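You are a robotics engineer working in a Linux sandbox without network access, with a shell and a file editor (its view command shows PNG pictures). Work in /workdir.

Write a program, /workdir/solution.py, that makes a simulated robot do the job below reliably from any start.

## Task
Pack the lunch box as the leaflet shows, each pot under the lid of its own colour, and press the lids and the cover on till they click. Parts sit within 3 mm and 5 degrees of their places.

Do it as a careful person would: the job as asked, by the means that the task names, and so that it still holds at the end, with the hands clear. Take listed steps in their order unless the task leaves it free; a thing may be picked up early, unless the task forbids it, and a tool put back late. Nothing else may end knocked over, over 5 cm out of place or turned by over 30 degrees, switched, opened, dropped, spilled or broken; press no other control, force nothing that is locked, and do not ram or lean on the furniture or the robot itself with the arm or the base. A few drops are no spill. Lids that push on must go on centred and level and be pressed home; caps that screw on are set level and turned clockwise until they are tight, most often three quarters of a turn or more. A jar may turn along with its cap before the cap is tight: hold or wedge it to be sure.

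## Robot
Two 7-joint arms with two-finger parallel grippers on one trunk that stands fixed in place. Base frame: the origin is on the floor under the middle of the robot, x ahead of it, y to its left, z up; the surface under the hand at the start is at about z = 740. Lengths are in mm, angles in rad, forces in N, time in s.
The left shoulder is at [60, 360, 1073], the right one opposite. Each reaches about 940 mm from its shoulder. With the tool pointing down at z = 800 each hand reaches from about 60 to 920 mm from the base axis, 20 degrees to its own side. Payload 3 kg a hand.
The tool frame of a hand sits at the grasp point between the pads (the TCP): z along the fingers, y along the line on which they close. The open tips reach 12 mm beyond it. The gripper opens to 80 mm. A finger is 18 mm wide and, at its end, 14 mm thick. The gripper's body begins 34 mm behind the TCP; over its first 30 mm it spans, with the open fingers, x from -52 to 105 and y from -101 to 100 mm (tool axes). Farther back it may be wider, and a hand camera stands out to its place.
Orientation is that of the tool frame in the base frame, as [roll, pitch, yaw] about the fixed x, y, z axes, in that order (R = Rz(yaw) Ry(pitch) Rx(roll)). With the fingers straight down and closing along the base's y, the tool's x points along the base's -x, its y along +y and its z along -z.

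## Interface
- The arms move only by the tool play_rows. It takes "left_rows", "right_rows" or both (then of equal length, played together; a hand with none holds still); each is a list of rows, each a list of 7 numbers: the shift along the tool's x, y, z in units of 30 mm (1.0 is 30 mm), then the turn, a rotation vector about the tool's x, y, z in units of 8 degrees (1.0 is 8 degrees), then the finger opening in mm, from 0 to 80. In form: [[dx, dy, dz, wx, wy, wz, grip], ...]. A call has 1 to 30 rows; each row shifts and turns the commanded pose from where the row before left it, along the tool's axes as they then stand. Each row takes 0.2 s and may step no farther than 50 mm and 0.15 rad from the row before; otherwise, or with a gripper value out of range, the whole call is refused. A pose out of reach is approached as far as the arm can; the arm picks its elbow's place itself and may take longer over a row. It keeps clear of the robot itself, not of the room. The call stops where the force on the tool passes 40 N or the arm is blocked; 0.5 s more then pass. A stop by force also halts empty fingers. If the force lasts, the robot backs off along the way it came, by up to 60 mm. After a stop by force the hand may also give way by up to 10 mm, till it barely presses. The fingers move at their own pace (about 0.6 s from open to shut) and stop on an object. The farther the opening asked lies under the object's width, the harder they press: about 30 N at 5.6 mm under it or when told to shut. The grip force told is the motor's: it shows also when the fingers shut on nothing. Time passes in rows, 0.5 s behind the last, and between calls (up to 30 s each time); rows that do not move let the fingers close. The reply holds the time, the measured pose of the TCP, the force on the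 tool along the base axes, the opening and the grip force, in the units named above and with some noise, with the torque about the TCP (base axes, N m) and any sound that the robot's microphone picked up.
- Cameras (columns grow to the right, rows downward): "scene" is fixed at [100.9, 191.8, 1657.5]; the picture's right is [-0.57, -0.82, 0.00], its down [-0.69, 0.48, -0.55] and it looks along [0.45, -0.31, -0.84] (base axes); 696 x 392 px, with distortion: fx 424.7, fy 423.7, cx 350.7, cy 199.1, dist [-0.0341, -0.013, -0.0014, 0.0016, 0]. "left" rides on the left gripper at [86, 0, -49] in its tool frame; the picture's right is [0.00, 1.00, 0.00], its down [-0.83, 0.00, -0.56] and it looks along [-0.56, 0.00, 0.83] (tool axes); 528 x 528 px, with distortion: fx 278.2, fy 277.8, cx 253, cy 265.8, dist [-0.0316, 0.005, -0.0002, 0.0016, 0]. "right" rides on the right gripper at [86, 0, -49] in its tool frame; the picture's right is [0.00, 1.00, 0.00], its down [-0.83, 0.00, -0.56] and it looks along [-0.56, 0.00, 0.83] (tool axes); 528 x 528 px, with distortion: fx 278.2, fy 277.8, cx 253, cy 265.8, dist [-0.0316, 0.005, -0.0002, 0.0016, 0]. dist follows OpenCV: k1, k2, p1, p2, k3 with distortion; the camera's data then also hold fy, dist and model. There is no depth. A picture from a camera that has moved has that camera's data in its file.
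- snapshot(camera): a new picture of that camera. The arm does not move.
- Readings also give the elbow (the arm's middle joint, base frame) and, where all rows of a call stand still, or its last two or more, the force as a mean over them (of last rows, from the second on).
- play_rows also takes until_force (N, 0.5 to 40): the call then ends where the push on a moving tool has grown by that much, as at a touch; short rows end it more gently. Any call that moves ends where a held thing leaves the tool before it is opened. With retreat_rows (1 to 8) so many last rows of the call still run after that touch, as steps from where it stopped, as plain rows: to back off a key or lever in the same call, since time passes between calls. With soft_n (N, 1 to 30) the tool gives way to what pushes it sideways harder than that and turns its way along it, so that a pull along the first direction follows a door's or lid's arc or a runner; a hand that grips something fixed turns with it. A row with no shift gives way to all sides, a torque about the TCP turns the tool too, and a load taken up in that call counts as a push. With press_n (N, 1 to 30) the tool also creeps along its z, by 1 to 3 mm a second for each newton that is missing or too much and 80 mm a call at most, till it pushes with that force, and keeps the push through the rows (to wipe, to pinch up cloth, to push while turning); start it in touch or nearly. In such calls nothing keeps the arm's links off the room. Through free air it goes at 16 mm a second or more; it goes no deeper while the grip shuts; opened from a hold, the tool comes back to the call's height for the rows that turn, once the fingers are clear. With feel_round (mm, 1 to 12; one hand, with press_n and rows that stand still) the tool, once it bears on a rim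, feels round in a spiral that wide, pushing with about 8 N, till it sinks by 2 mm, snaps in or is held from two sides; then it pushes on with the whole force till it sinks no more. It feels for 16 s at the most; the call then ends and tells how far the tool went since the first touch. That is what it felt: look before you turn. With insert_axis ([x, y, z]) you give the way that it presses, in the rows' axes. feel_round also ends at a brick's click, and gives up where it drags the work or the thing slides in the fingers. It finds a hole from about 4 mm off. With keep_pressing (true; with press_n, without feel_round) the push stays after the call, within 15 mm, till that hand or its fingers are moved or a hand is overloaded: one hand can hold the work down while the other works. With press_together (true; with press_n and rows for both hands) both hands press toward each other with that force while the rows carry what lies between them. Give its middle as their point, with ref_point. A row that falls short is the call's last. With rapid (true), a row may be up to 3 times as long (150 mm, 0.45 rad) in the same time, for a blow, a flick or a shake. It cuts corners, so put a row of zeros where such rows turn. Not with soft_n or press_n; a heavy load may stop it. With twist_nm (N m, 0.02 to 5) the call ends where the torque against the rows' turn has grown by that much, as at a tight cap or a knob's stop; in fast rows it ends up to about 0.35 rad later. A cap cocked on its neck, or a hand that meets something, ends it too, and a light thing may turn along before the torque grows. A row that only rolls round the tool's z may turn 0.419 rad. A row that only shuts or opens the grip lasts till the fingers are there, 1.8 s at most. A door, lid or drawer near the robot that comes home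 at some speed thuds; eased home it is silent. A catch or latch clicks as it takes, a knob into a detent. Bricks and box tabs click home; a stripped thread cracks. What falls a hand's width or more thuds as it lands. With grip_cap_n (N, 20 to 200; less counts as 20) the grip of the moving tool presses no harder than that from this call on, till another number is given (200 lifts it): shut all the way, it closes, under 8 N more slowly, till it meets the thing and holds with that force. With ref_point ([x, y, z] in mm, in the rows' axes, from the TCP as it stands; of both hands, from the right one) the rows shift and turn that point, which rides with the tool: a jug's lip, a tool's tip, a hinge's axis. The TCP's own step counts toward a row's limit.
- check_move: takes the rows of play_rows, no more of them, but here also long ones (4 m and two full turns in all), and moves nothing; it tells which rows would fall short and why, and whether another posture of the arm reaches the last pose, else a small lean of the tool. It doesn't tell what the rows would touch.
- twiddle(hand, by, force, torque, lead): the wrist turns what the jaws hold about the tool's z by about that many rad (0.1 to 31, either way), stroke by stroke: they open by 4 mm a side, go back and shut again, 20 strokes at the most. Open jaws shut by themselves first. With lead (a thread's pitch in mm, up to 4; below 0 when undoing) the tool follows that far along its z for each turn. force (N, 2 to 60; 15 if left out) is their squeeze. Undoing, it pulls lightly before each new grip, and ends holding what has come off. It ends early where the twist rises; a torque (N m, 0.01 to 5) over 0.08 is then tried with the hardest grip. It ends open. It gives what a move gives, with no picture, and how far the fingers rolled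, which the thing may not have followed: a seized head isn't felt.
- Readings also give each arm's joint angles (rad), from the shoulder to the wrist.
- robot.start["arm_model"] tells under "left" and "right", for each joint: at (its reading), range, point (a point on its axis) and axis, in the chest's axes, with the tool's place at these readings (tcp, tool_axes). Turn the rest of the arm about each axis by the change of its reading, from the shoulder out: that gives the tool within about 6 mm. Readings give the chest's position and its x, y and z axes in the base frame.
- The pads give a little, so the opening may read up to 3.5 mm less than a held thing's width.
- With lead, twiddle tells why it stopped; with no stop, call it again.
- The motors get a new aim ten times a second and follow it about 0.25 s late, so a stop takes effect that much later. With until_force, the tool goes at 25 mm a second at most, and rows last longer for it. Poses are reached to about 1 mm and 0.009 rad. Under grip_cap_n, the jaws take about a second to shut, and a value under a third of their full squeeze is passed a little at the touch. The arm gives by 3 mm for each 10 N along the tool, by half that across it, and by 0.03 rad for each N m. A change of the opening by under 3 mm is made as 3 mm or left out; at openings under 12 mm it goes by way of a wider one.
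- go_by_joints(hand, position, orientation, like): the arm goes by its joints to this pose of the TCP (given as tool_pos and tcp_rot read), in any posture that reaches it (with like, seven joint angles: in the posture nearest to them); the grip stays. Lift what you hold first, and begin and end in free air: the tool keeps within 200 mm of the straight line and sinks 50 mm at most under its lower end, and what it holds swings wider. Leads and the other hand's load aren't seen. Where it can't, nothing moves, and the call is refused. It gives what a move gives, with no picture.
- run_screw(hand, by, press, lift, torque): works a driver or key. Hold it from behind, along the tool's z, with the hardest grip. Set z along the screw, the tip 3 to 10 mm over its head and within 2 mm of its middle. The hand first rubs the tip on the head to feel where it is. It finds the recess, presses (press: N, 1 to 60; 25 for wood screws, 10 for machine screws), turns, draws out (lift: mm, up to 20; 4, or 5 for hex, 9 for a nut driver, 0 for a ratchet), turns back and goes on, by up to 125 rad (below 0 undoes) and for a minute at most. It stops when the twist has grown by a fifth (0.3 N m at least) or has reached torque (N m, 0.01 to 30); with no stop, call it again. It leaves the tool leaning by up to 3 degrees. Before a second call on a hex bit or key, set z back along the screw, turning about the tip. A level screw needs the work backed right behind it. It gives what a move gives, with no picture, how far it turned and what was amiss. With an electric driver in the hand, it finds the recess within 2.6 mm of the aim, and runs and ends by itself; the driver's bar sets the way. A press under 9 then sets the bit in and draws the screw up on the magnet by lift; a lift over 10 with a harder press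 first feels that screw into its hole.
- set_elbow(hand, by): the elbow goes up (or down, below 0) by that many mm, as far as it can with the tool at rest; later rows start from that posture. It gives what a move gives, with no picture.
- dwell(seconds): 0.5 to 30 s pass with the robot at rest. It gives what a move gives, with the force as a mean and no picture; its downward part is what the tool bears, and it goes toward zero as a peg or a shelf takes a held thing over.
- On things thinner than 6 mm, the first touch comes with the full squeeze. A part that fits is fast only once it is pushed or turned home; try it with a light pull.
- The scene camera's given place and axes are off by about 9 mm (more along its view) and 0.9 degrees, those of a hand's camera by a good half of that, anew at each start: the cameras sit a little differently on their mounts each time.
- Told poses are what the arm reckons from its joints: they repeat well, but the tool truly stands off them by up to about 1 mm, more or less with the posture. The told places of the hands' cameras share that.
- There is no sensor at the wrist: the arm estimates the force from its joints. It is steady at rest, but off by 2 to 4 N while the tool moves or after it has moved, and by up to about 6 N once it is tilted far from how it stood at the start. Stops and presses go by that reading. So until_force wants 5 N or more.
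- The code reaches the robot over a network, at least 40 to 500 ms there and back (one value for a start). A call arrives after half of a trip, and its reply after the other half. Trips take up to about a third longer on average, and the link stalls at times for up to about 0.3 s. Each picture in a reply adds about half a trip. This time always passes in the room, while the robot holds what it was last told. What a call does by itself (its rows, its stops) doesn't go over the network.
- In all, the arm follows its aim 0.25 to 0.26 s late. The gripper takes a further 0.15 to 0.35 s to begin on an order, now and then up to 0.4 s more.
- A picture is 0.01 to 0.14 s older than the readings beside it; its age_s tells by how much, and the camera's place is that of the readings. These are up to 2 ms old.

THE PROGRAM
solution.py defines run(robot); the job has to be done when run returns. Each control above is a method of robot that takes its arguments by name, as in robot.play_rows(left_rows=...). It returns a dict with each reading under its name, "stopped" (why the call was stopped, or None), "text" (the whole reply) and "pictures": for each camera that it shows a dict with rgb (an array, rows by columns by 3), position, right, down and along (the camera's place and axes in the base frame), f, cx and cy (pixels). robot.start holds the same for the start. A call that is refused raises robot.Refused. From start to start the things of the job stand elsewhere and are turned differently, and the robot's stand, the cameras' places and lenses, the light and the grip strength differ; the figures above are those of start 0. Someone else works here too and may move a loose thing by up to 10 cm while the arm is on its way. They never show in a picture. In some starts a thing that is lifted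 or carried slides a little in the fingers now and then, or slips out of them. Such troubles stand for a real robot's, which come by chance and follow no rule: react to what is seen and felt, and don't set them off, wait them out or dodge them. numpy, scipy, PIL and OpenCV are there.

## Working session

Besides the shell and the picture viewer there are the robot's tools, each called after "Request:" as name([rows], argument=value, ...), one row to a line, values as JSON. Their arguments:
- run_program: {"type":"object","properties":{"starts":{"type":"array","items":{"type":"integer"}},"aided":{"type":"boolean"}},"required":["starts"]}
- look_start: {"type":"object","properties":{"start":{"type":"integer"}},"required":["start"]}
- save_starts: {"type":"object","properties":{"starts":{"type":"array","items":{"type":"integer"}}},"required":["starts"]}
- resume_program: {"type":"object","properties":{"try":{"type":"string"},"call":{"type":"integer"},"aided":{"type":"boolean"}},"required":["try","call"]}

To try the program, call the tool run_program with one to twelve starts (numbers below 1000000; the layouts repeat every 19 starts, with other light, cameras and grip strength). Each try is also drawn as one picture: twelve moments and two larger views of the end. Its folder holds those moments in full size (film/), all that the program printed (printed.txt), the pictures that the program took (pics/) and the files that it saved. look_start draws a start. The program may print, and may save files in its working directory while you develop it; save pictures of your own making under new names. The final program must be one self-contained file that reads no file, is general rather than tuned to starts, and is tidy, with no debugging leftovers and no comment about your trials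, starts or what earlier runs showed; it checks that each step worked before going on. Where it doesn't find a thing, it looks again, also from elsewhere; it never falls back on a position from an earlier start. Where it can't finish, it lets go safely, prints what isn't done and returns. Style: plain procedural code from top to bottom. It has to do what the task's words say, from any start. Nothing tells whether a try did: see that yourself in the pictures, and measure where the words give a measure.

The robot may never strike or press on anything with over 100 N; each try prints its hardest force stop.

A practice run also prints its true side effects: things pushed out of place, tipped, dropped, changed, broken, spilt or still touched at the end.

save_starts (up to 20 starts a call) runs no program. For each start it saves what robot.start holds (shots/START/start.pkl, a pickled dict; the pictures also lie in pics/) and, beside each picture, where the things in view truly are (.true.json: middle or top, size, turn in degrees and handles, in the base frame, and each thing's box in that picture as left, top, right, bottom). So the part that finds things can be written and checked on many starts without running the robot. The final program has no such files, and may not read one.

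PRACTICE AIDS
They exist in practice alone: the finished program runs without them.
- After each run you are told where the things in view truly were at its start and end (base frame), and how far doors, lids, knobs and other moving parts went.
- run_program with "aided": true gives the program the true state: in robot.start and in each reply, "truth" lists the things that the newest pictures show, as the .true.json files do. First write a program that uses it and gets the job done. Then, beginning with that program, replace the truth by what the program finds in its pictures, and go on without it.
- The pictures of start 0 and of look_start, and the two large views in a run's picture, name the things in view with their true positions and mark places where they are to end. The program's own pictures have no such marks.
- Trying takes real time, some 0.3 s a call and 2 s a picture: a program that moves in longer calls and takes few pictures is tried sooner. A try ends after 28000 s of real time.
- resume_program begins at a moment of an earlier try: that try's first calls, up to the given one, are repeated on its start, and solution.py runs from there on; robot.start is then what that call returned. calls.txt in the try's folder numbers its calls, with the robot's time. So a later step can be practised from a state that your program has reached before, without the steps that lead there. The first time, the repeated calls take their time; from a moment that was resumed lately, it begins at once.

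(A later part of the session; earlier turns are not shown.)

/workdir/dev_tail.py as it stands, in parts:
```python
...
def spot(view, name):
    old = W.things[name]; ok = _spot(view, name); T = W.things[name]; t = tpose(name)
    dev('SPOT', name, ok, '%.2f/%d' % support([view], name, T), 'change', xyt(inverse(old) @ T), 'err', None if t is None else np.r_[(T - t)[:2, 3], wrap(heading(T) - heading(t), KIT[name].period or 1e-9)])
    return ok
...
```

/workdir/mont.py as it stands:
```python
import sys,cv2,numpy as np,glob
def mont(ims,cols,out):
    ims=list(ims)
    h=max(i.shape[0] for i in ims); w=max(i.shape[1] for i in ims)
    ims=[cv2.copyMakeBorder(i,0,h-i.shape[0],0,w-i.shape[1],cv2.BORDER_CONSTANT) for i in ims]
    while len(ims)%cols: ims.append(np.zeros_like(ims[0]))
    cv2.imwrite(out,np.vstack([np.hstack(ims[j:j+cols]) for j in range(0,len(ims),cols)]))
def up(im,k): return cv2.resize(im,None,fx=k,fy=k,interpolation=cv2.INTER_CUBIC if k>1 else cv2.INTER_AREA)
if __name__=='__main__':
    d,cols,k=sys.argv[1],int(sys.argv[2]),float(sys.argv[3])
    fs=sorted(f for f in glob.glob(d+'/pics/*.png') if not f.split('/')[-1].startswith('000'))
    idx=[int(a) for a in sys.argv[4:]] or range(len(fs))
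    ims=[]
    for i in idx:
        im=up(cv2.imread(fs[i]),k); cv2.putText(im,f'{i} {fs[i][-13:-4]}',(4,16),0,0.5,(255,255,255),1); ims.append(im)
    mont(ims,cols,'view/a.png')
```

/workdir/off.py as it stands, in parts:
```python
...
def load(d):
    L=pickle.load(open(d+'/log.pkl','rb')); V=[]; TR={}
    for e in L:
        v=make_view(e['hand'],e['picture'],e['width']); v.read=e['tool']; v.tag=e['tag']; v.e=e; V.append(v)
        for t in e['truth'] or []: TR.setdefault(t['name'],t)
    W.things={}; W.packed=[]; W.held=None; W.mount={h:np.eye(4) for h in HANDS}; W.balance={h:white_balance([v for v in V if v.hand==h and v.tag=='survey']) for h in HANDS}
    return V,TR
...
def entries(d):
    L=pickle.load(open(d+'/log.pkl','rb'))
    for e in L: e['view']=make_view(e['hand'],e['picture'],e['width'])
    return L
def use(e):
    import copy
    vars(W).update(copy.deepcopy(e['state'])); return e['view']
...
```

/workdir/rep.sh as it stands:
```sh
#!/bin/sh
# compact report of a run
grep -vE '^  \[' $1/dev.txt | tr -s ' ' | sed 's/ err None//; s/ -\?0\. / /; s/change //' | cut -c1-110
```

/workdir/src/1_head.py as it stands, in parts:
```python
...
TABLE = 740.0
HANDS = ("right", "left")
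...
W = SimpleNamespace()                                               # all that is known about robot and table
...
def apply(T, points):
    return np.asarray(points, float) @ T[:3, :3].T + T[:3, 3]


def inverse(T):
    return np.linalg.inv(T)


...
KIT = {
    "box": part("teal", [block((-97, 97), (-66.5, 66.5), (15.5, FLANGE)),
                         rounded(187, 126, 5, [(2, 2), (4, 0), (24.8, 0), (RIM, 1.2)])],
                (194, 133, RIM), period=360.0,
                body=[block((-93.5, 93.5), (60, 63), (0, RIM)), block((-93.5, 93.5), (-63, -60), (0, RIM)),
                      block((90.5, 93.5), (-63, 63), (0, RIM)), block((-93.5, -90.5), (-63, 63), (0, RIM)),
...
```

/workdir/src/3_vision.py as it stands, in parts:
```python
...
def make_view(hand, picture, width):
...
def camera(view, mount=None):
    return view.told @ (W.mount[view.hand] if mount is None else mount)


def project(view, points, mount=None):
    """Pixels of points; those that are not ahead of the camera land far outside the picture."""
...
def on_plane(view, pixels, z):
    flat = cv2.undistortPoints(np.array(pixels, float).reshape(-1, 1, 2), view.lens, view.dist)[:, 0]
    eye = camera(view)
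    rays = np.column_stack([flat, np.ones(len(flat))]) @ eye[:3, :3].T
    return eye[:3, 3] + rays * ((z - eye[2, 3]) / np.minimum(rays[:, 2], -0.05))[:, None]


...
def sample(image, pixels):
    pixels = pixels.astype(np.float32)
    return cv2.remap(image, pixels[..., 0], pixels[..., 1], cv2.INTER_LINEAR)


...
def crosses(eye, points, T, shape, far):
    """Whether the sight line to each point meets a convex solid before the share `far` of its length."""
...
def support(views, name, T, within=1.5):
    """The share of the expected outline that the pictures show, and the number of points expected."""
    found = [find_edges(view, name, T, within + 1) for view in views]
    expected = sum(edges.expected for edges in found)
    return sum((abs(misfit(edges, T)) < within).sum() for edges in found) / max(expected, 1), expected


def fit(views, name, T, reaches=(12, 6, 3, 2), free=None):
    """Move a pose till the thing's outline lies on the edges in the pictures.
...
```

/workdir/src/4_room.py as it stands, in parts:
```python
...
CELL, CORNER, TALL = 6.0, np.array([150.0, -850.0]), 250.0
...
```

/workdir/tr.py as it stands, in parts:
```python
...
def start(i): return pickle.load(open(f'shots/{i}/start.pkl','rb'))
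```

```bash
cd /workdir; ls -ld --time-style=full-iso runs/01[5-8]* | cut -c30-; ./rep.sh runs/018_start1 | tail -42
```

```text
 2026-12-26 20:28:21.646128023 +0000 runs/015_start8
 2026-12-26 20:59:12.862216523 +0000 runs/016_start8
 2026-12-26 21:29:10.290302451 +0000 runs/017_start8
 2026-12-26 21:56:44.630381539 +0000 runs/018_start0
 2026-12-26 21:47:18.382354469 +0000 runs/018_start1
 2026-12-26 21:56:26.714380682 +0000 runs/018_start2
 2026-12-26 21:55:03.118376686 +0000 runs/018_start3
SPOT box True 0.96/400 [ 0.24 -0.03 -0.1 ]
orange divider short by 0.3
SPOT box True 0.98/348 [ 0.25 -0.02 -0.06]
SPOT orange divider True 0.69/122 [0.02 0.02 0.07]
PLACED orange divider [-0.34 0.44]
TAKE red pot right cost 10.4 slant 0 [ 391.84 -181.24 740. 67.1 ] [ 739.81 -156.22 744. 29.3 ]
SPOT red pot True 0.92/121 [-0.75 0.17 0. ]
HOLD red pot [ 0.11 -0.25 -0. ] 0.93/122
SPOT box True 0.98/289 [-0.27 -0.17 0.11]
red pot short by 0.1
SPOT box True 0.97/327 [ 0.02 -0.01 0.02]
SPOT red pot True 0.67/66 [-0.88 0.7 -0. ]
PLACED red pot [ 1.42 -0.04]
TAKE yellow pot right cost 1.9 slant 0 [693.16 47.25 740. 83.31] [ 676.61 -138.29 744. 29.44]
SPOT yellow pot True 0.95/121 [-0.44 -0.17 0. ]
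HOLD yellow pot [ 0.29 -1.19 -0. ] 0.94/121
SPOT box True 0.97/269 [-0.02 0.1 -0. ]
yellow pot short by 0.2
SPOT box True 0.97/330 [ 0.11 -0.21 -0.02]
SPOT yellow pot True 0.86/118 [0.43 0.06 0. ]
PLACED yellow pot [-1.18 -0.32]
TAKE green pot right cost 0.2 slant 0 [ 494.2 -135.3 740. 79.68] [510. -58. 740. 90.]
SPOT green pot True 0.94/123 [-0.71 0.35 -0. ]
HOLD green pot [ 0.63 -0.6 0. ] 0.99/121
TAKE green pot right cost 0.2 slant 0 [511.26 -57.16 740. 74.88] [510. -58. 740. 90.]
SPOT green pot True 1.00/122 [-0.52 0.32 -0. ]
HOLD green pot [ 0.83 -0.94 -0. ] 0.97/122
TAKE green pot right cost 0.2 slant 0 [511.13 -57.2 740. 74.89] [510. -58. 740. 90.]
SPOT green pot True 0.96/120 [-0.63 0.1 -0. ]
HOLD green pot [ 0.82 0.56 -0. ] 0.98/120
TAKE green pot right cost 0.2 slant 0 [510.25 -57.94 740. 74.79] [510. -58. 740. 90.]
SPOT green pot True 0.97/120 [-0.83 -0.07 0. ]
HOLD green pot [ 1.01 -0.52 -0. ] 0.96/120
TAKE green pot right cost 0.2 slant 0 [510.71 -57.88 740. 74.63] [510. -58. 740. 90.]
SPOT green pot True 0.98/121 [-0.93 0.29 0. ]
HOLD green pot [ 0.64 -0.18 -0. ] 0.98/122
TAKE green pot right cost 0.2 slant 0 [510.48 -57.95 740. 74.75] [510. -58. 740. 90.]
SPOT green pot True 0.97/121 [-1.09 -0.25 -0. ]
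HOLD green pot [ 0.97 -0.23 -0. ] 0.95/121
TAKE green pot right cost 0.2 slant 0 [511.06 -57.96 740. 74.65] [510. -58. 740. 90.]
SPOT green pot True 0.98/122 [-1.03 0.44 0. ]
HOLD green pot [ 0.97 -0.46 -0. ] 0.98/121
```

```bash
cd /workdir && ./rep.sh runs/018_start3 | tail -32; grep -c . runs/018_start3/dev.txt; for s in 0 2; do echo == $s; ./rep.sh runs/018_start$s | grep -E "TAKE|short|press|PLACED|False" | cut -c1-60 | tr '\n' ';' | sed 's/TAKE/\n/g'; done
```

```text
SPOT box True 0.98/275 [ 0.94 -0.16 -0.2 ]
yellow lid short by 5.5
HOLD yellow lid [ 1.04 0.07 0. ] 0.47/136
SPOT box True 0.98/286 [ 0.04 0.21 -0.04]
yellow lid short by 0.6
yellow lid pressed to 49.8 26 True
SPOT box True 0.95/277 [ 0.09 -0.15 0. ]
SPOT yellow lid True 0.56/108 [-0.52 -0.02 0. ]
PLACED yellow lid [-0.52 -0.66]
TAKE green lid right cost 0.4 slant 0 [447.85 39.61 740. 88.43] [ 621.83 -128.07 777. 28.91]
SPOT green lid True 0.93/56 [ 2.06 -0.53 -0. ]
HOLD green lid [-2.62 -0.58 0. ] 0.58/163
SPOT box True 0.99/273 [-0.76 0.34 0.27]
green lid short by 0.3
green lid pressed to 49.2 26 True
SPOT box True 0.98/266 [-0.43 -0.43 -0.1 ]
SPOT green lid True 0.65/92 [ 1.22 0.53 -0. ]
PLACED green lid [-0.93 -2.12]
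TAKE blue lid left cost 151.9 slant 36 [ 897.96 177.03 740. -176.53] [462. 14. 740. 180.]
SPOT blue lid True 0.98/129 [-0.91 -0.44 -0. ]
TAKE blue lid left cost 151.9 slant 36 [ 898.84 177.52 740. -176.53] [462. 14. 740. 180.]
SPOT blue lid True 0.94/127 [ 0.05 -0.14 -0. ]
TAKE blue lid left cost 151.9 slant 36 [ 898.78 177.66 740. -176.53] [462. 14. 740. 180.]
SPOT blue lid True 0.97/128 [-0.04 0.1 -0. ]
TAKE blue lid left cost 151.9 slant 36 [ 898.83 177.56 740. -176.53] [462. 14. 740. 180.]
SPOT blue lid True 0.92/128 [-0.06 -0.14 -0. ]
TAKE blue lid left cost 151.9 slant 36 [ 898.88 177.7 740. -176.53] [462. 14. 740. 180.]
SPOT blue lid True 0.94/128 [-0.03 -0.17 -0. ]
TAKE blue lid left cost 151.9 slant 36 [ 898.89 177.88 740. -176.53] [462. 14. 740. 180.]
SPOT blue lid True 1.00/48 [ 2.06 -0.45 -0. ]
TAKE blue lid left cost 151.8 slant 36 [ 896.81 178.21 740. -176.53] [462. 14. 740. 180.]
SPOT blue lid True 0.98/127 [-2.1 0.7 -0. ]
550
== 0

 white divider right cost 21.4 slant 0 [ 536.66 -441.62 ;white divider short by 0.1;PLACED white divider [-0.08 0.23];
 orange divider right cost 10.6 slant 0 [ 578.07 -441.73;orange divider short by 0.1;PLACED orange divider [-0.27 0.32];
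 red pot right cost 0.5 slant 0 [384.66 -26.75 740. 96. ;red pot short by 0.0;PLACED red pot [1.29 0.23];
 yellow pot right cost 3.7 slant 0 [732.56 48.82 740. 83;yellow pot short by -0.4;PLACED yellow pot [-1.29 0.83];
 green pot right cost 10.5 slant 0 [ 360.74 -181.45 740.;green pot short by 0.6;PLACED green pot [0.01 ];
 blue pot right cost 0.6 slant 0 [ 525.66 -192.56 740. 5;blue pot short by 0.5;PLACED blue pot [ 0.58 -0.01];
 red lid right cost 0.5 slant 0 [553.14 68.14 740. 89.91;red lid short by -0.2;red lid pressed to 51.1 26 True;PLACED red lid [-1.95 -0.8 ];
 yellow lid right cost 0.4 slant 0 [526.81 -83.97 740. 7;yellow lid short by 0.5;yellow lid pressed to 50.3 26 True;SPOT yellow lid False 0.43/127 [0. 0. 0.];PLACED yellow lid [-0.57 -0.45];
 green lid right cost 10.5 slant 0 [672.89 -73.35 740. 6;green lid short by 0.4;green lid pressed to 51.2 26 True;PLACED green lid [-2.9 -2.09];
 blue lid left cost 48.3 slant 24 [818.62 40.51 740. 167;
 blue lid right cost 0.5 slant 0 [508.41 -82.82 740. 74.;blue lid short by 0.2;blue lid pressed to 51.1 26 True;PLACED blue lid [-0.77 -2.73];
 ice pack right cost 0.9 slant 0 [ 426.72 -282.07 740. -;ice pack short by 0.4;PLACED ice pack [ 0.1 -0.35];
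 spoon right cost 1.6 slant 0 [ 590.39 -551.79 740. -3.4;spoon short by 0.9;PLACED spoon [-0.49 -1.78];
 cover right cost 11.4 slant 0 [ 730.62 -470.49 740. 90.;SPOT cover False 0.00/109 [ -0. 0. 0.];
 cover right cost 11.4 slant 0 [ 749.76 -493.42 740. 91.;cover short by 1.0;cover pressed to 76.2 26 True;== 2

 white divider right cost 10.5 slant 0 [ 556.06 -273.65 ;white divider short by -0.4;PLACED white divider [0.27 0.01];
 orange divider right cost 1.1 slant 0 [ 598.22 -273.2 7;orange divider short by 0.4;SPOT orange divider False 0.61/119 [ 0. 0. -0.];PLACED orange divider [-0.38 -0.1 ];
 red pot right cost 0.8 slant 0 [451.43 93.6 740. 92.81];red pot short by 0.2;PLACED red pot [ 1.3 -1.36];
 yellow pot right cost 0.2 slant 0 [568.17 -6.05 740. 79;yellow pot short by 0.1;PLACED yellow pot [ 0.59 -0.85];
 green pot right cost 0.3 slant 0 [552.68 88.33 740. 91.;green pot short by 0.2;PLACED green pot [ 0.43 -0.51];
 blue pot right cost 0.6 slant 0 [554.22 177.23 740. 89.;blue pot short by -0.1;PLACED blue pot [-0.43 -0.89];
 red lid left cost 88.6 slant 36 [804. 45.58 740. 171.78;
 red lid right cost 0.8 slant 0 [487.64 -35.98 740. 75.1;red lid short by 0.0;red lid pressed to 49.4 26 True;PLACED red lid [ 0.25 -0.13];
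 yellow lid left cost 4.7 slant 0 [805.21 208.8 740. -60;
 yellow lid right cost 0.3 slant 0 [485.78 -57.2 740. 75;yellow lid short by 0.4;yellow lid pressed to 50.5 26 True;PLACED yellow lid [-1.55 2.49];
 green lid left cost 1.4 slant 0 [710.16 132.11 740. -61;green lid short by 0.0;green lid pressed to 50.5 26 True;PLACED green lid [0.43 0.37];
 blue lid right cost 87.1 slant 36 [ 808.87 -131.13 740.;
 blue lid right cost 32.0 slant 0 [ 807.79 -131.27 740. ;blue lid short by 0.2;blue lid pressed to 49.3 26 True;PLACED blue lid [-0.44 -0.38];
 ice pack right cost 1.0 slant 0 [ 457.61 -171.37 740. 3;ice pack short by -1.5;PLACED ice pack [-2.83 0.37];
 spoon right cost 1.5 slant 0 [ 444.64 -341.3 740. -95.9;spoon short by 1.0;PLACED spoon [-3.16 -0.49];
 cover right cost 0.9 slant 0 [ 741.85 -359.12 740. 117.;cover short by 0.2;cover pressed to 76.7 26 True;
```

```bash
cd /workdir && ls runs/018_start2 runs/018_start2/film | tr '\n' ' '; awk '/TAKE yellow lid right/,/TAKE green lid/' runs/018_start2/dev.txt | tail -26 | cut -c1-150; echo; awk '/TAKE blue lid left/{n++} n==1' runs/018_start3/dev.txt | cut -c1-170
```

```text
runs/018_start2: calls.txt dev.txt film film.png log.pkl pics printed.txt solution.py states.pkl  runs/018_start2/film: 00_0s.png 01_38s.png 02_63s.png 03_108s.png 04_164s.png 05_204s.png 06_283s.png 07_352s.png 08_494s.png 09_678s.png 10_756s.png 11_856s.png   [316] insert>travel>move r n=8 pos [682.  -81.6 826.6] F [ 1.6  0.  -0.6] w 55.0 31.4
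  [317] insert>travel>move r n=2 pos [681.7 -81.4 826.6] F [ 1.6 -0.1 -0.7] w 55.0 32.2
  [318] PIC 45 pack>insert
HOLD yellow lid [ 0.16 -1.89  0.   -0.  ] 0.86/123
SPOT box True 0.97/297 change [ 0.08 -0.35 -0.    0.  ] err None
  [319] pack>insert>move r n=3 pos [711.4 -86.5 818.7] F [-0.5  0.  -1.9] w 55.0 31.7
  [320] insert>line_up>move r n=2 pos [711.3 -86.3 813.2] F [-0.6 -0.7 -1.9] w 55.0 31.6
  [321] pack>insert>line_up r n=4 pos [711.5 -86.5 803.1] F [ 0.5 -0.6 -0.4] w 55.0 31.7
  [322] pack>insert>line_up r n=4 pos [711.1 -85.8 802.5] F [ 2.3 -0.6  1.8] w 55.0 32.2
  [323] pack>insert>lower r n=12 pos [711.5 -85.6 792.3] F [ 0.9 -1.2  4. ] w 55.0 31.7
yellow lid short by 0.4
  [324] pack>let_go>set_grip r n=3 pos [711.4 -85.8 790.8] F [ 2.3 -1.2  1.9] w 60.8 0.1 heard: snap
  [325] let_go>rise>move r n=7 pos [710.9 -86.  815.4] F [ 0.9 -0.3 -2.1] w 60.8 0.1
  [326] pack>press_home>move r n=2 pos [712.8 -86.6 812.6] F [ 0.8 -0.5 -0.1] w 60.8 0.1
  [327] pack>press_home>set_grip r n=3 pos [712.7 -86.6 812.6] F [ 0.6 -0.6 -0.3] w 0.0 22.5
  [328] pack>press_home>lower r n=30 pos [713.4 -86.1 802.5] F [0.5 0.1 2.6] w 0.0 22.6 stopped in row 26 (right hand): the force on the tool changed 
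yellow lid pressed to 50.5 26 True
  [329] press_home>rise>move r n=3 pos [712.4 -87.1 816.9] F [-1.1  0.5 -1.8] w 0.0 22.9
  [330] look_at_box>travel>move r n=2 pos [713.  -86.6 844.4] F [ 2.3  1.2 -0.8] w 80.0 0.0
  [331] look_at_box>travel>move r n=3 pos [678.9 -79.9 844. ] F [ 0.4  1.  -1.7] w 80.0 0.0
  [332] look_at_box>travel>move r n=2 pos [678.9 -80.1 843.9] F [ 0.4  0.8 -1.9] w 80.0 0.0
  [333] PIC 46 pack>look_at_box
SPOT box True 0.94/280 change [-0.23  0.34 -0.    0.  ] err None
SPOT yellow lid True 0.66/100 change [ 1.97 -0.17  0.    0.  ] err None
PLACED yellow lid [-1.55  2.49]
TAKE green lid left cost 1.4 slant 0 [710.16 132.11 740.   -61.55] [648.76 -21.   777.   -44.79]

TAKE blue lid left cost 151.9 slant 36 [ 897.96  177.03  740.   -176.53] [462.  14. 740. 180.]
  [386] take_turn>park>move r n=24 pos [ 379.2 -598.3 1021.6] F [-0.2 -0.7  1.3] w 79.5 0.0
  [387] take>travel>move l n=2 pos [ 380.4  560.9 1021.8] F [-1.   0.6 -0.9] w 68.0 0.0
  [388] take>travel>move l n=28 pos [ 894.2  174.6 1018. ] F [-2.9  0.3 -0.1] w 68.0 0.0
  [389] take>travel>move l n=9 pos [893.2 175.5 792.7] F [-0.5 -0.3  1.1] w 68.0 0.1
  [390] PIC 55 pack>take>take
SPOT blue lid True 0.98/129 change [-0.91 -0.44  0.   -0.  ] err None
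  [391] take>line_up>move l n=3 pos [897.1 178.4 781.3] F [-3.6  1.6  1.9] w 68.0 0.0
  [392] take>take>line_up l n=4 pos [897.1 177.7 771.9] F [-3.1  0.   0.7] w 68.0 0.1
  [393] take>take>lower l n=5 pos [896.6 177.1 769.8] F [-3.2  0.   0.9] w 68.0 0.1 stopped in row 3 (left hand): the force on the tool changed by as much as was asked; t
  [394] take>rise>move l n=8 pos [896.6 177.6 819.9] F [-0.6 -0.5  0.5] w 68.0 0.0
```

```bash
cd /workdir && cat > t10.py <<'EOF'
from off import *
d=sys.argv[1]; L=entries(d)
_h=hidden
def hidden(view, points, ignore=()):
    r=_h(view,points,ignore)
    for n in ignore:
        if n.endswith('lid') and n in W.packed:
            pot=n.replace('lid','pot')
            r=_h(view,points,(n,pot))|crosses(camera(view)[:3,3],points,W.things[pot],KIT[pot].body[0],np.inf)
    return r
import off; off.hidden=hidden
for i,e in enumerate(L):
    if 'look_at_box' in e['tag']:
        v=use(e); spot(v,'box'); out=[]
        for n in W.packed:
            if 'divider' in n or (n.endswith('pot') and n.replace('pot','lid') in W.packed): continue
            T=fit([v],n,W.things[n]); s=support([v],n,T)
            out.append('%s %s %.2f/%d'%(n[0]+n.split()[-1][0],(inverse(W.things['box']@KIT[n].seat)@T)[:2,3].round(1),*s))
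        print(i,e['n'],' | '.join(out))
EOF
python3 t10.py runs/018_start2; python3 t10.py runs/018_start0
```

```text
21 100 
24 130 
27 157 rp [ 1.3 -1.4] 0.75/52
30 186 rp [ 1.1 -1.4] 0.72/53 | yp [ 0.6 -0.9] 0.70/79
33 210 rp [ 1.4 -1.4] 0.79/52 | yp [ 0.5 -0.8] 0.65/78 | gp [ 0.4 -0.5] 0.67/76
36 234 rp [ 1.3 -1.4] 0.69/52 | yp [ 0.5 -0.7] 0.68/78 | gp [-0.3 -0.7] 0.72/76 | bp [-0.4 -0.9] 0.51/118
41 284 yp [ 0.5 -0.7] 0.62/77 | gp [ 0.6 -0.5] 0.66/76 | bp [-0.3 -0.9] 0.48/118 | rl [ 0.2 -0.1] 0.98/59
46 333 gp [-0.1 -0.7] 0.70/77 | bp [-0.3 -0.9] 0.50/118 | rl [ 0.1 -0.1] 0.98/58 | yl [-1.6  2.5] 0.94/70
49 365 bp [-0.9 -1.6] 0.61/102 | rl [ 0.  -0.7] 0.91/99 | yl [-0.1  2.5] 0.80/71 | gl [0.4 0.4] 0.79/171
53 404 rl [-0.2  0.1] 0.90/59 | yl [-3.6 -1.3] 0.90/61 | gl [0.5 0.6] 0.83/63 | bl [-0.4 -0.4] 0.94/94
56 431 rl [ 0.3 -0.1] 0.83/54 | yl [-3.1 -1. ] 0.82/68 | gl [1.  0.6] 0.87/99 | bl [-0.1 -0.3] 0.94/101 | ip [-2.8  0.4] 0.84/99
59 455 rl [0.2 0.3] 0.82/100 | yl [-3.8 -2. ] 0.72/85 | gl [0.5 1.6] 0.84/56 | bl [-0.7 -0.1] 0.81/68 | ip [0.3 0.5] 0.95/94 | ss [-3.2 -0.5] 0.79/97
60 459 rl [0.1 0.4] 0.80/100 | yl [-3.8 -2. ] 0.65/86 | gl [0.4 1.5] 0.82/56 | bl [-0.8 -0.1] 0.81/68 | ip [0.3 0.7] 0.95/94 | ss [-3.2 -0.5] 0.78/97
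21 105 
24 140 
27 168 rp [1.3 0.2] 0.73/74
30 197 rp [-0.1 -0. ] 0.95/148 | yp [-1.3  0.8] 0.71/105
33 224 rp [1.1 0.3] 0.71/73 | yp [-0.7  0.3] 0.75/125 | gp [0. 0.] 0.74/57
36 250 rp [1.1 0.3] 0.69/74 | yp [-0.6  0.3] 0.70/126 | gp [0.2 0. ] 0.71/58 | bp [ 0.6 -0. ] 0.71/85
39 280 yp [-0.7  0.3] 0.70/122 | gp [-0.5 -1.1] 0.68/57 | bp [ 0.5 -0.2] 0.73/82 | rl [-1.9 -0.8] 0.88/57
42 316 gp [-0.5  0.5] 0.68/99 | bp [-0.2 -0.5] 0.79/72 | rl [-0.9 -0.6] 0.73/177 | yl [-0.9 -0.2] 0.52/99
45 347 bp [ 0.6 -0.1] 0.70/82 | rl [-1.7 -0.8] 0.91/56 | yl [-0.9 -0.3] 0.84/102 | gl [-3.  -2.1] 0.88/58
50 401 rl [-1.6 -0.8] 0.89/56 | yl [-0.9 -0.3] 0.81/102 | gl [-3.  -2.1] 0.83/59 | bl [-0.7 -2.7] 0.97/74
53 427 rl [-1.5 -1.5] 0.89/102 | yl [-1.2 -0.7] 0.93/107 | gl [-2.3 -2.8] 0.85/47 | bl [-0.3 -3.4] 0.94/69 | ip [ 0.1 -0.3] 0.93/97
56 452 rl [-1.3 -1.5] 0.91/103 | yl [-1.2 -0.8] 0.94/108 | gl [-2.4 -2.7] 0.83/48 | bl [-0.3 -3.4] 0.90/69 | ip [-0.1 -1.2] 0.91/95 | ss [-0.5 -1.8] 0.97/100
57 456 rl [-1.3 -1.5] 0.88/103 | yl [-1.2 -0.7] 0.94/108 | gl [-2.3 -2.7] 0.83/48 | bl [-0.3 -3.4] 0.90/69 | ip [-0.1 -1.2] 0.95/94 | ss [-0.5 -1.8] 0.98/100
61 472 rl [-1.4 -1.4] 0.91/102 | yl [-1.2 -0.7] 0.92/108 | gl [-2.4 -2.5] 0.88/49 | bl [-0.4 -3.3] 0.91/68 | ip [-0.1 -1.2] 0.86/95 | ss [-0.4 -1.8] 0.98/99
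```

```bash
cd /workdir && awk '/TAKE blue lid right/{n++} n==1' runs/018_start2/dev.txt | cut -c1-130; awk '/TAKE blue lid right/{n++} n==2' runs/018_start2/dev.txt | head -22| cut -c1-130; python3 - <<'EOF'
import cv2,glob
from mont import mont
from off import *
L=entries('runs/018_start3'); L2=entries('runs/018_start2')
ims=[L[55]['view'].rgb[:,:,::-1].copy(), L2[50]['view'].rgb[:,:,::-1].copy()]
f=sorted(glob.glob('runs/018_start3/film/*'));print(f[-3:])
ims.append(cv2.imread('shots/3/pics/'+sorted(__import__('os').listdir('shots/3/pics'))[0]) if 0 else cv2.imread(f[-2]))
mont(ims,3,'view/a.png')
EOF
```

```text
TAKE blue lid right cost 87.1 slant 36 [ 808.87 -131.13  740.    162.47] [486. -34. 740.  90.]
  [366] take_turn>park>move l n=30 pos [ 379.1  559.6 1020. ] F [-1.1 -0.8 -1.1] w 79.4 0.0
  [367] take_turn>park>move l n=1 pos [ 378.1  560.7 1020.2] F [-0.3 -1.  -1.2] w 79.4 0.0
  [368] take>travel>move r n=2 pos [ 380.7 -600.2 1021.1] F [ 0.   0.4 -1.2] w 67.8 0.1
  [369] take>travel>move r n=26 pos [ 807.6 -130.5 1019.3] F [-0.4  0.1  0.8] w 67.8 0.0
  [370] take>travel>move r n=9 pos [ 808.2 -131.9  794.2] F [ 0.9 -1.8 -1.5] w 67.8 0.0
  [371] PIC 50 pack>take>take
SPOT blue lid True 0.94/120 change [ 0.98  0.46  0.   -0.  ] err None
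  [372] take>line_up>move r n=3 pos [ 806.7 -131.7  780.2] F [-1.5 -0.9  0.9] w 67.8 0.1
  [373] take>take>line_up r n=4 pos [ 807.6 -131.8  771.8] F [ 0.4 -0.6  2.8] w 67.8 0.0
  [374] take>take>line_up r n=4 pos [ 806.4 -130.8  772.1] F [ 0.9 -1.   2.7] w 67.8 0.2
  [375] take>take>line_up r n=4 pos [ 805.8 -129.4  772.1] F [ 1.2 -1.5  1.9] w 67.8 0.1
  [376] take>take>lower r n=6 pos [ 806.  -130.6  768.8] F [ 1.4 -1.5  1.6] w 67.8 0.1 stopped in row 4 (right hand): the force on
  [377] take>rise>move r n=8 pos [ 805.1 -129.7  818.4] F [ 1.   0.  -1.1] w 67.8 0.0
TAKE blue lid right cost 32.0 slant 0 [ 807.79 -131.27  740.     -2.53] [649.15 -88.02 777.    45.15]
  [378] take>travel>move r n=7 pos [ 804.6 -129.1  995.5] F [-1.9 -1.  -0.2] w 67.8 0.1
  [379] take>travel>move r n=27 pos [ 797.4 -131.7  995.3] F [ 1.4  2.6 -0.5] w 67.8 0.2
  [380] take>travel>move r n=8 pos [ 807.1 -130.5  791.6] F [ 1.   0.6 -2.4] w 67.8 0.1
  [381] PIC 51 pack>take>take
SPOT blue lid True 1.00/118 change [ 0.65 -0.29  0.    0.  ] err None
  [382] take>line_up>move r n=3 pos [ 808.  -130.2  778. ] F [ 1.8  0.3 -0.4] w 67.8 0.1
  [383] take>take>line_up r n=4 pos [ 807.7 -130.5  768. ] F [ 2.3  1.2 -1.5] w 67.8 0.0
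  [384] take>take>lower r n=5 pos [ 808.2 -130.7  753.9] F [0.4 2.3 0.9] w 67.8 0.1
  [385] take>take>set_grip r n=3 pos [ 808.2 -130.7  753.9] F [0.4 2.3 0.9] w 55.0 31.8
  [386] take>rise>move r n=7 pos [ 808.3 -130.4  777.9] F [-0.2  0.3 -1.8] w 55.0 31.8
  [387] insert>travel>move r n=3 pos [ 808.2 -130.5  825.3] F [0.4 0.6 0. ] w 55.0 31.7
  [388] insert>travel>move r n=8 pos [678.7 -79.8 824.9] F [ 1.  -0.8 -0.7] w 55.0 32.1
  [389] insert>travel>move r n=2 pos [679.  -80.  824.8] F [ 0.9 -0.5 -0.8] w 55.0 31.8
  [390] PIC 52 pack>insert
HOLD blue lid [ 0.05 -0.12  0.    0.  ] 0.98/123
SPOT box True 0.99/296 change [-0.69  0.01  0.    0.04] err None
  [391] pack>insert>move r n=3 pos [647.8 -85.8 816.4] F [ 0.8  1.  -0.6] w 55.0 32.0
  [392] insert>line_up>move r n=2 pos [647.8 -86.1 811.4] F [1.5 0.5 0.6] w 55.0 32.0
  [393] pack>insert>line_up r n=4 pos [648.1 -86.1 801.2] F [ 1.2  1.1 -0.4] w 55.0 32.7
  [394] pack>insert>lower r n=11 pos [648.3 -86.3 792.1] F [0.6 0.7 2.4] w 55.0 31.8
blue lid short by 0.2
['runs/018_start3/film/09_510s.png', 'runs/018_start3/film/10_704s.png', 'runs/018_start3/film/11_769s.png']
```

View /workdir/view/a.png

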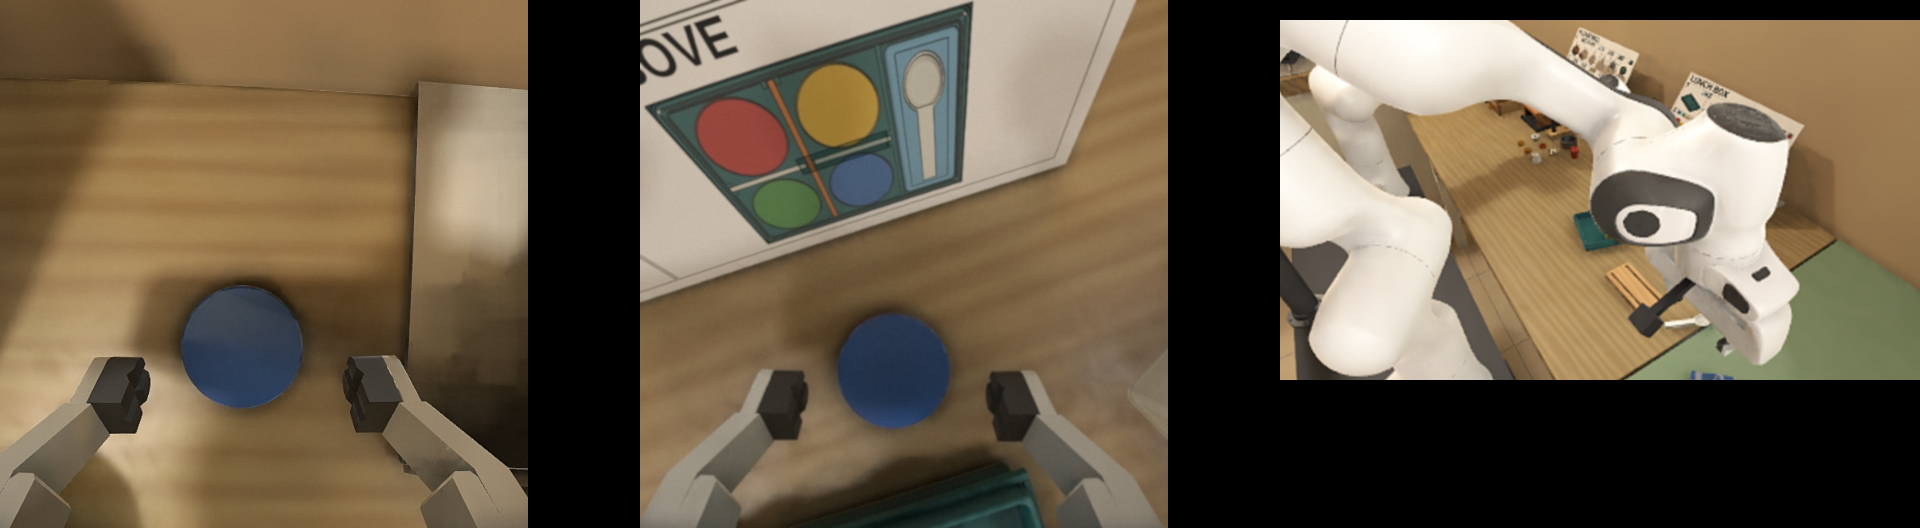

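```bash
cd /workdir && cat t6.py tr.py; cat > t11.py <<'EOF'
from tr import *
import json,glob
for s in range(19):
    seen={}
    for f in glob.glob(f'shots/{s}/pics/*.true.json'):
        j=json.load(open(f))
        for t in (j if isinstance(j,list) else j.get('things',j)):
            seen[t['name']]=t
    far=[(n,t['centre'][:2]) for n,t in seen.items() if t['centre'][0]>770 and any(k in n for k in('lid','pot','ice','spoon','box','leaf','card','sheet'))]
    print(s,'box',seen['lunch box']['centre'][:2],seen['lunch box']['yaw'],far)
print(sorted(seen))
EOF
python3 t11.py
```

```text
from off import *
from tr import truth
for i in range(19):
    T=truth(i); W.things={}; W.held=None; W.clutter=np.zeros(GRID.shape[:2],np.float32)
    for n in KIT:
        t=T.get(TN.get(n,n))
        if t is None: continue
        W.things[n]=frame(*t['centre'][:2],TABLE+KIT[n].rest,t['yaw']+(90 if n in('ice pack','spoon') else 0))
    out=[]
    for n in STEPS:
        if n not in W.things: out.append('?'); continue
        t0=time.time(); w=best_way(n,W.things[n],seats(n)); s='%s%.0f'%(w.hand[0],w.cost)
        if w.cost>25:
            f=best_way(n,W.things[n],free_places(n),(0,12,24,36),KIT[n].hold.width+8); s+='[%s%.0f/%.0f]'%(f.hand[0],f.cost,slant(f.grasp))
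        out.append(s); W.things[n]=W.things['box']@KIT[n].seat
    print(i,' '.join(out),'%.1f'%(time.time()-t0))
import json,pickle,numpy as np
def truth(i):
    T={}
    for c in ('scene','right','left'):
        for t in json.load(open(f'shots/{i}/pics/000_{c}.true.json'))['things']: T[t['name']]=t
    return T
def start(i): return pickle.load(open(f'shots/{i}/start.pkl','rb'))
0 box [697.0, -232.0] 141.0 [('blue lid', [818.0, 42.0])]
1 box [691.0, -109.0] 164.0 [('blue lid', [895.0, 144.0])]
2 box [680.0, -80.0] -90.0 [('red lid', [803.0, 47.0]), ('yellow lid', [805.0, 210.0]), ('blue lid', [808.0, -131.0])]
3 box [557.0, -141.0] 164.0 [('blue lid', [899.0, 179.0])]
4 box [435.0, -89.0] 14.0 [('yellow lid', [777.0, 251.0])]
5 box [677.0, -13.0] -92.0 [('green pot', [809.0, -81.0]), ('yellow lid', [800.0, 100.0]), ('blue lid', [876.0, 287.0])]
6 box [630.0, -30.0] -90.0 [('blue lid', [833.0, 289.0])]
7 box [694.0, -88.0] 174.0 [('yellow lid', [850.0, 165.0]), ('green lid', [826.0, 62.0])]
8 box [568.0, -135.0] 165.0 [('blue lid', [806.0, 159.0])]
9 box [662.0, -89.0] 8.0 [('blue pot', [897.0, 203.0])]
10 box [677.0, -212.0] -8.0 [('blue lid', [856.0, 82.0])]
11 box [630.0, -80.0] -90.0 [('red lid', [798.0, 230.0])]
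12 box [614.0, -50.0] -83.0 [('red lid', [894.0, 192.0])]
13 box [684.0, -193.0] 5.0 [('red pot', [817.0, 55.0]), ('yellow lid', [800.0, -58.0])]
14 box [612.0, -124.0] 18.0 [('red lid', [803.0, 125.0]), ('yellow lid', [844.0, -56.0]), ('green lid', [839.0, 28.0]), ('blue lid', [794.0, -155.0]), ('lunch box cover', [832.0, -358.0])]
15 box [630.0, -230.0] -90.0 [('green lid', [772.0, -187.0])]
16 box [630.0, -230.0] -90.0 [('blue lid', [812.0, 46.0])]
17 box [686.0, -180.0] -76.0 []
18 box [661.0, -173.0] -84.0 [('green pot', [798.0, 91.0]), ('yellow lid', [790.0, -230.0]), ('green lid', [899.0, 140.0])]
['blue lid', 'blue pot', 'crank grip', 'green lid', 'green pot', 'ice pack', 'lunch box', 'lunch box cover', 'orange divider', 'picnic spoon', 'red lid', 'red pot', 'slotted block', 'white divider', 'yellow lid', 'yellow pot']
```

```bash
cd /workdir && cat > t12.py <<'EOF'
from off import *
ims=[]
for d in sys.argv[1:]:
    S,C=pickle.load(open(d+'/states.pkl','rb')); L=entries(d); use(L[19]); W.clutter=C
    im=cv2.applyColorMap(np.clip(C*2,0,255).astype(np.uint8),cv2.COLORMAP_JET); im[C==0]=40
    k=5; im=cv2.resize(im,None,fx=k,fy=k,interpolation=cv2.INTER_NEAREST)
    px=lambda p:(((p[...,:2]-CORNER)/CELL+.5)*k)[...,::-1].astype(np.int32)
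    for n,T in W.things.items():
        for sh in KIT[n].body: cv2.polylines(im,[cv2.convexHull(px(apply(T,sh.points)))],True,(255,255,255),1)
    for x in range(300,1101,100): cv2.line(im,px(np.array([x,-850])),px(np.array([x,650])),(120,120,120),1)
    for y in range(-800,601,100): cv2.line(im,px(np.array([150,y])),px(np.array([1200,y])),(120,120,120),1)
    im=im[::-1,::-1][0:520,100:1100].copy(); ims.append(im)
    ims.append(np.hstack([L[1]['view'].rgb[:,:,::-1],L[2]['view'].rgb[:,:,::-1]])[:520,:1000].copy())
mont(ims,2,'view/a.png')
EOF
python3 t12.py runs/018_start3 runs/018_start1
```

```text
(no output)
```

View /workdir/view/a.png

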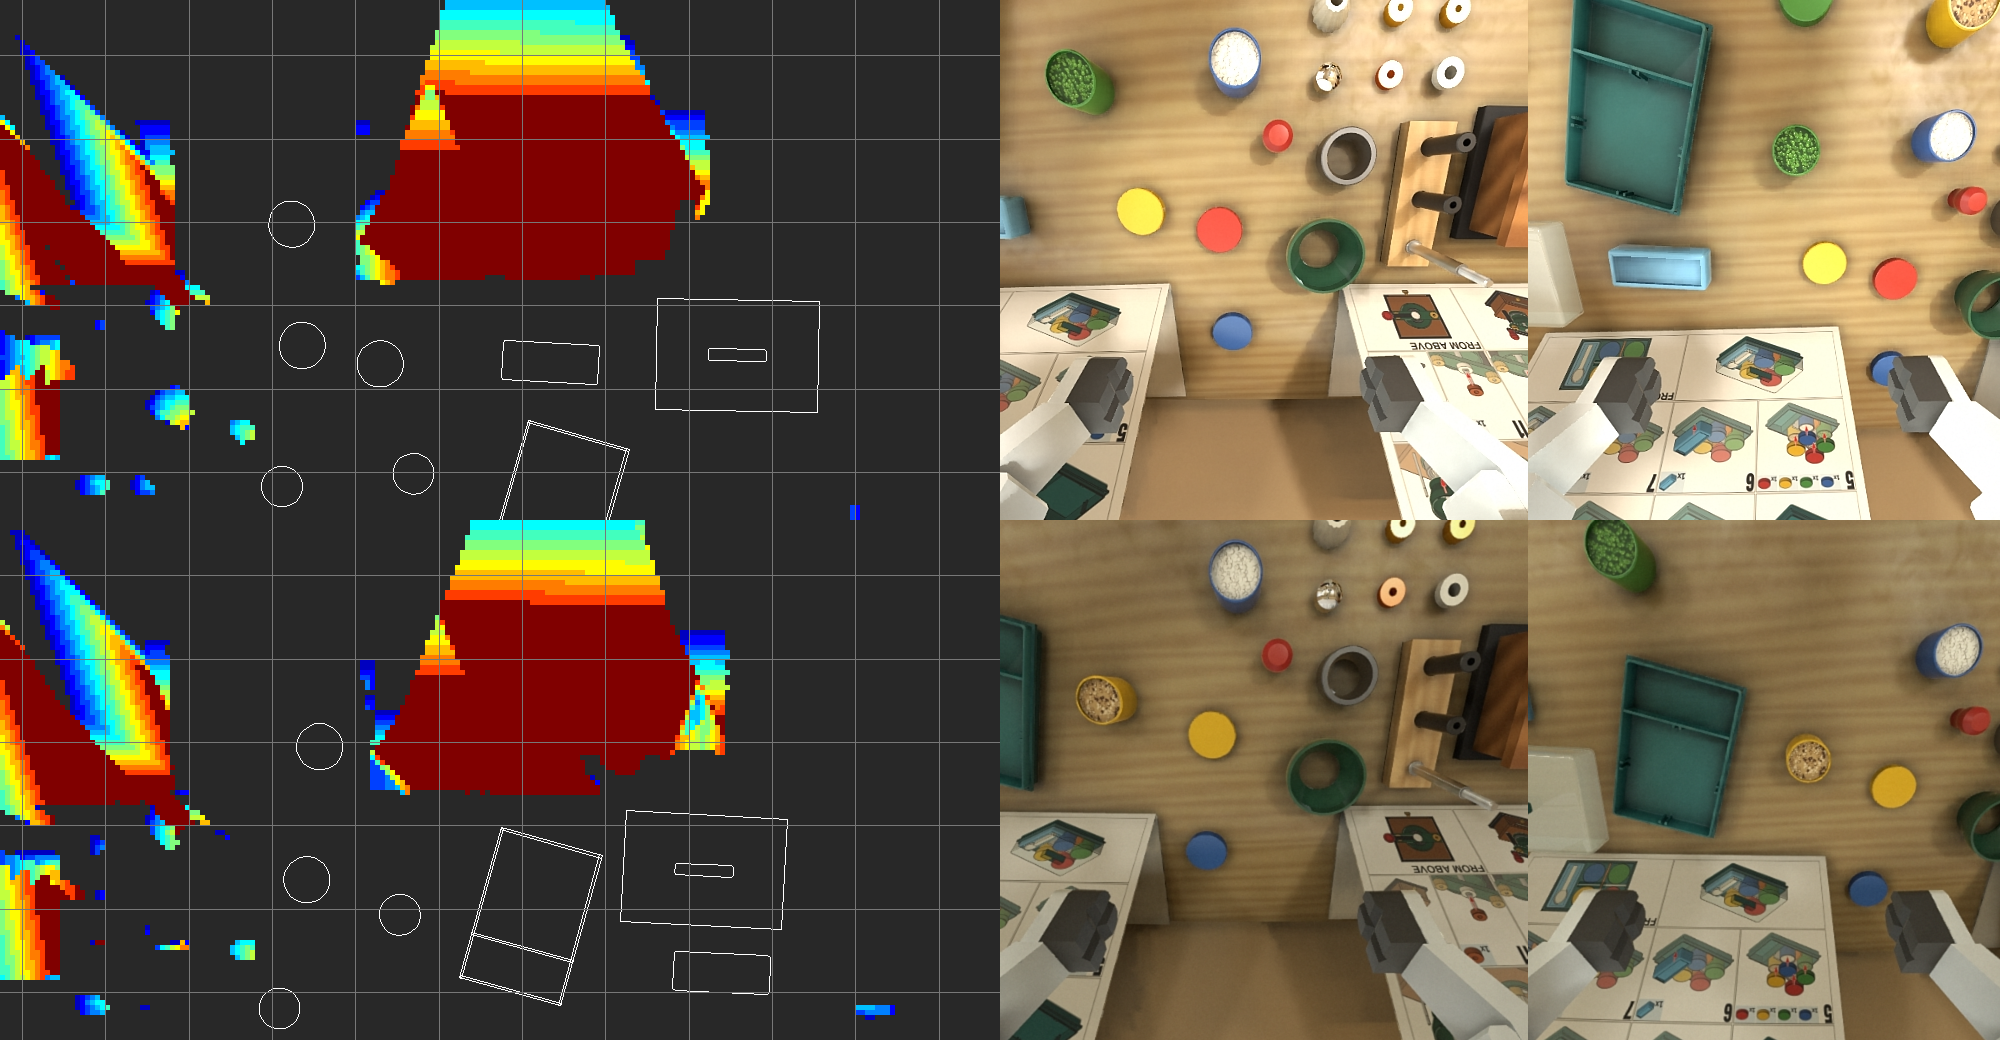

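```bash
cd /workdir && ls runs | tr '\n' ' '; cat > t13.py <<'EOF'
from off import *
L=entries('runs/018_start3'); use(L[19])
def plane(v,p,q):
    a=on_plane(v,[p,q],TABLE); e=camera(v)[:3,3]; n=np.cross(a[0]-e,a[1]-e); return n/np.linalg.norm(n),a
v1,v2=L[1]['view'],L[2]['view']
n1,a=plane(v1,(170,284),(105,520)); n2,b=plane(v2,(310,327),(344,520))
d=np.cross(n1,n2); print(d/d[2],np.degrees(np.arctan(d[0]/d[2])),a[0],b[0])
print('back foot',on_plane(v1,[(186,396),(329,401),(343,285),(260,398)],TABLE))
EOF
python3 t13.py
```

```text
002_start8 003_start8 004_start8 005_start8 006_start8 007_start0 007_start18 007_start2 008_start8 009_start8 010_start8 011_start8 012_start8 013_start8 014_start8 015_start8 016_start8 017_start8 018_start0 018_start1 018_start2 018_start3 [ 0.46 -0.    1.  ] 24.72808575437148 [827.92  94.09 740.  ] [828.85  96.67 740.  ]
back foot [[1020.47   99.18  740.  ]
 [1031.82  326.68  740.  ]
 [ 830.28  327.39  740.  ]
 [1024.58  216.4   740.  ]]
```

```bash
cd /workdir && cat > t14.py <<'EOF'
from off import *
from tr import *
W.mount={h:np.eye(4) for h in HANDS}; ims=[]
for s in (1,3,5,6,7,9,10,12,14,18):
    st=start(s); v=make_view('left',st['pictures']['left'],80)
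    xs=np.arange(1000,700,-1.); ys=np.arange(420,-60,-1.)
    P=np.stack(list(np.meshgrid(xs,ys,indexing='ij'))+[np.full((len(xs),len(ys)),TABLE)],-1)
    im=sample(v.rgb,project(v,P))[:,:,::-1].copy()
    for y in range(0,401,100): cv2.line(im,(420-y,0),(420-y,299),(255,255,0),1); cv2.putText(im,str(y),(422-y,295),0,.4,(255,255,0))
    for x in (800,900): cv2.line(im,(0,1000-x),(479,1000-x),(255,255,0),1)
    cv2.putText(im,str(s),(5,20),0,.7,(0,0,255),2); ims.append(im)
mont(ims,4,'view/a.png')
EOF
python3 t14.py
```

```text
(no output)
```

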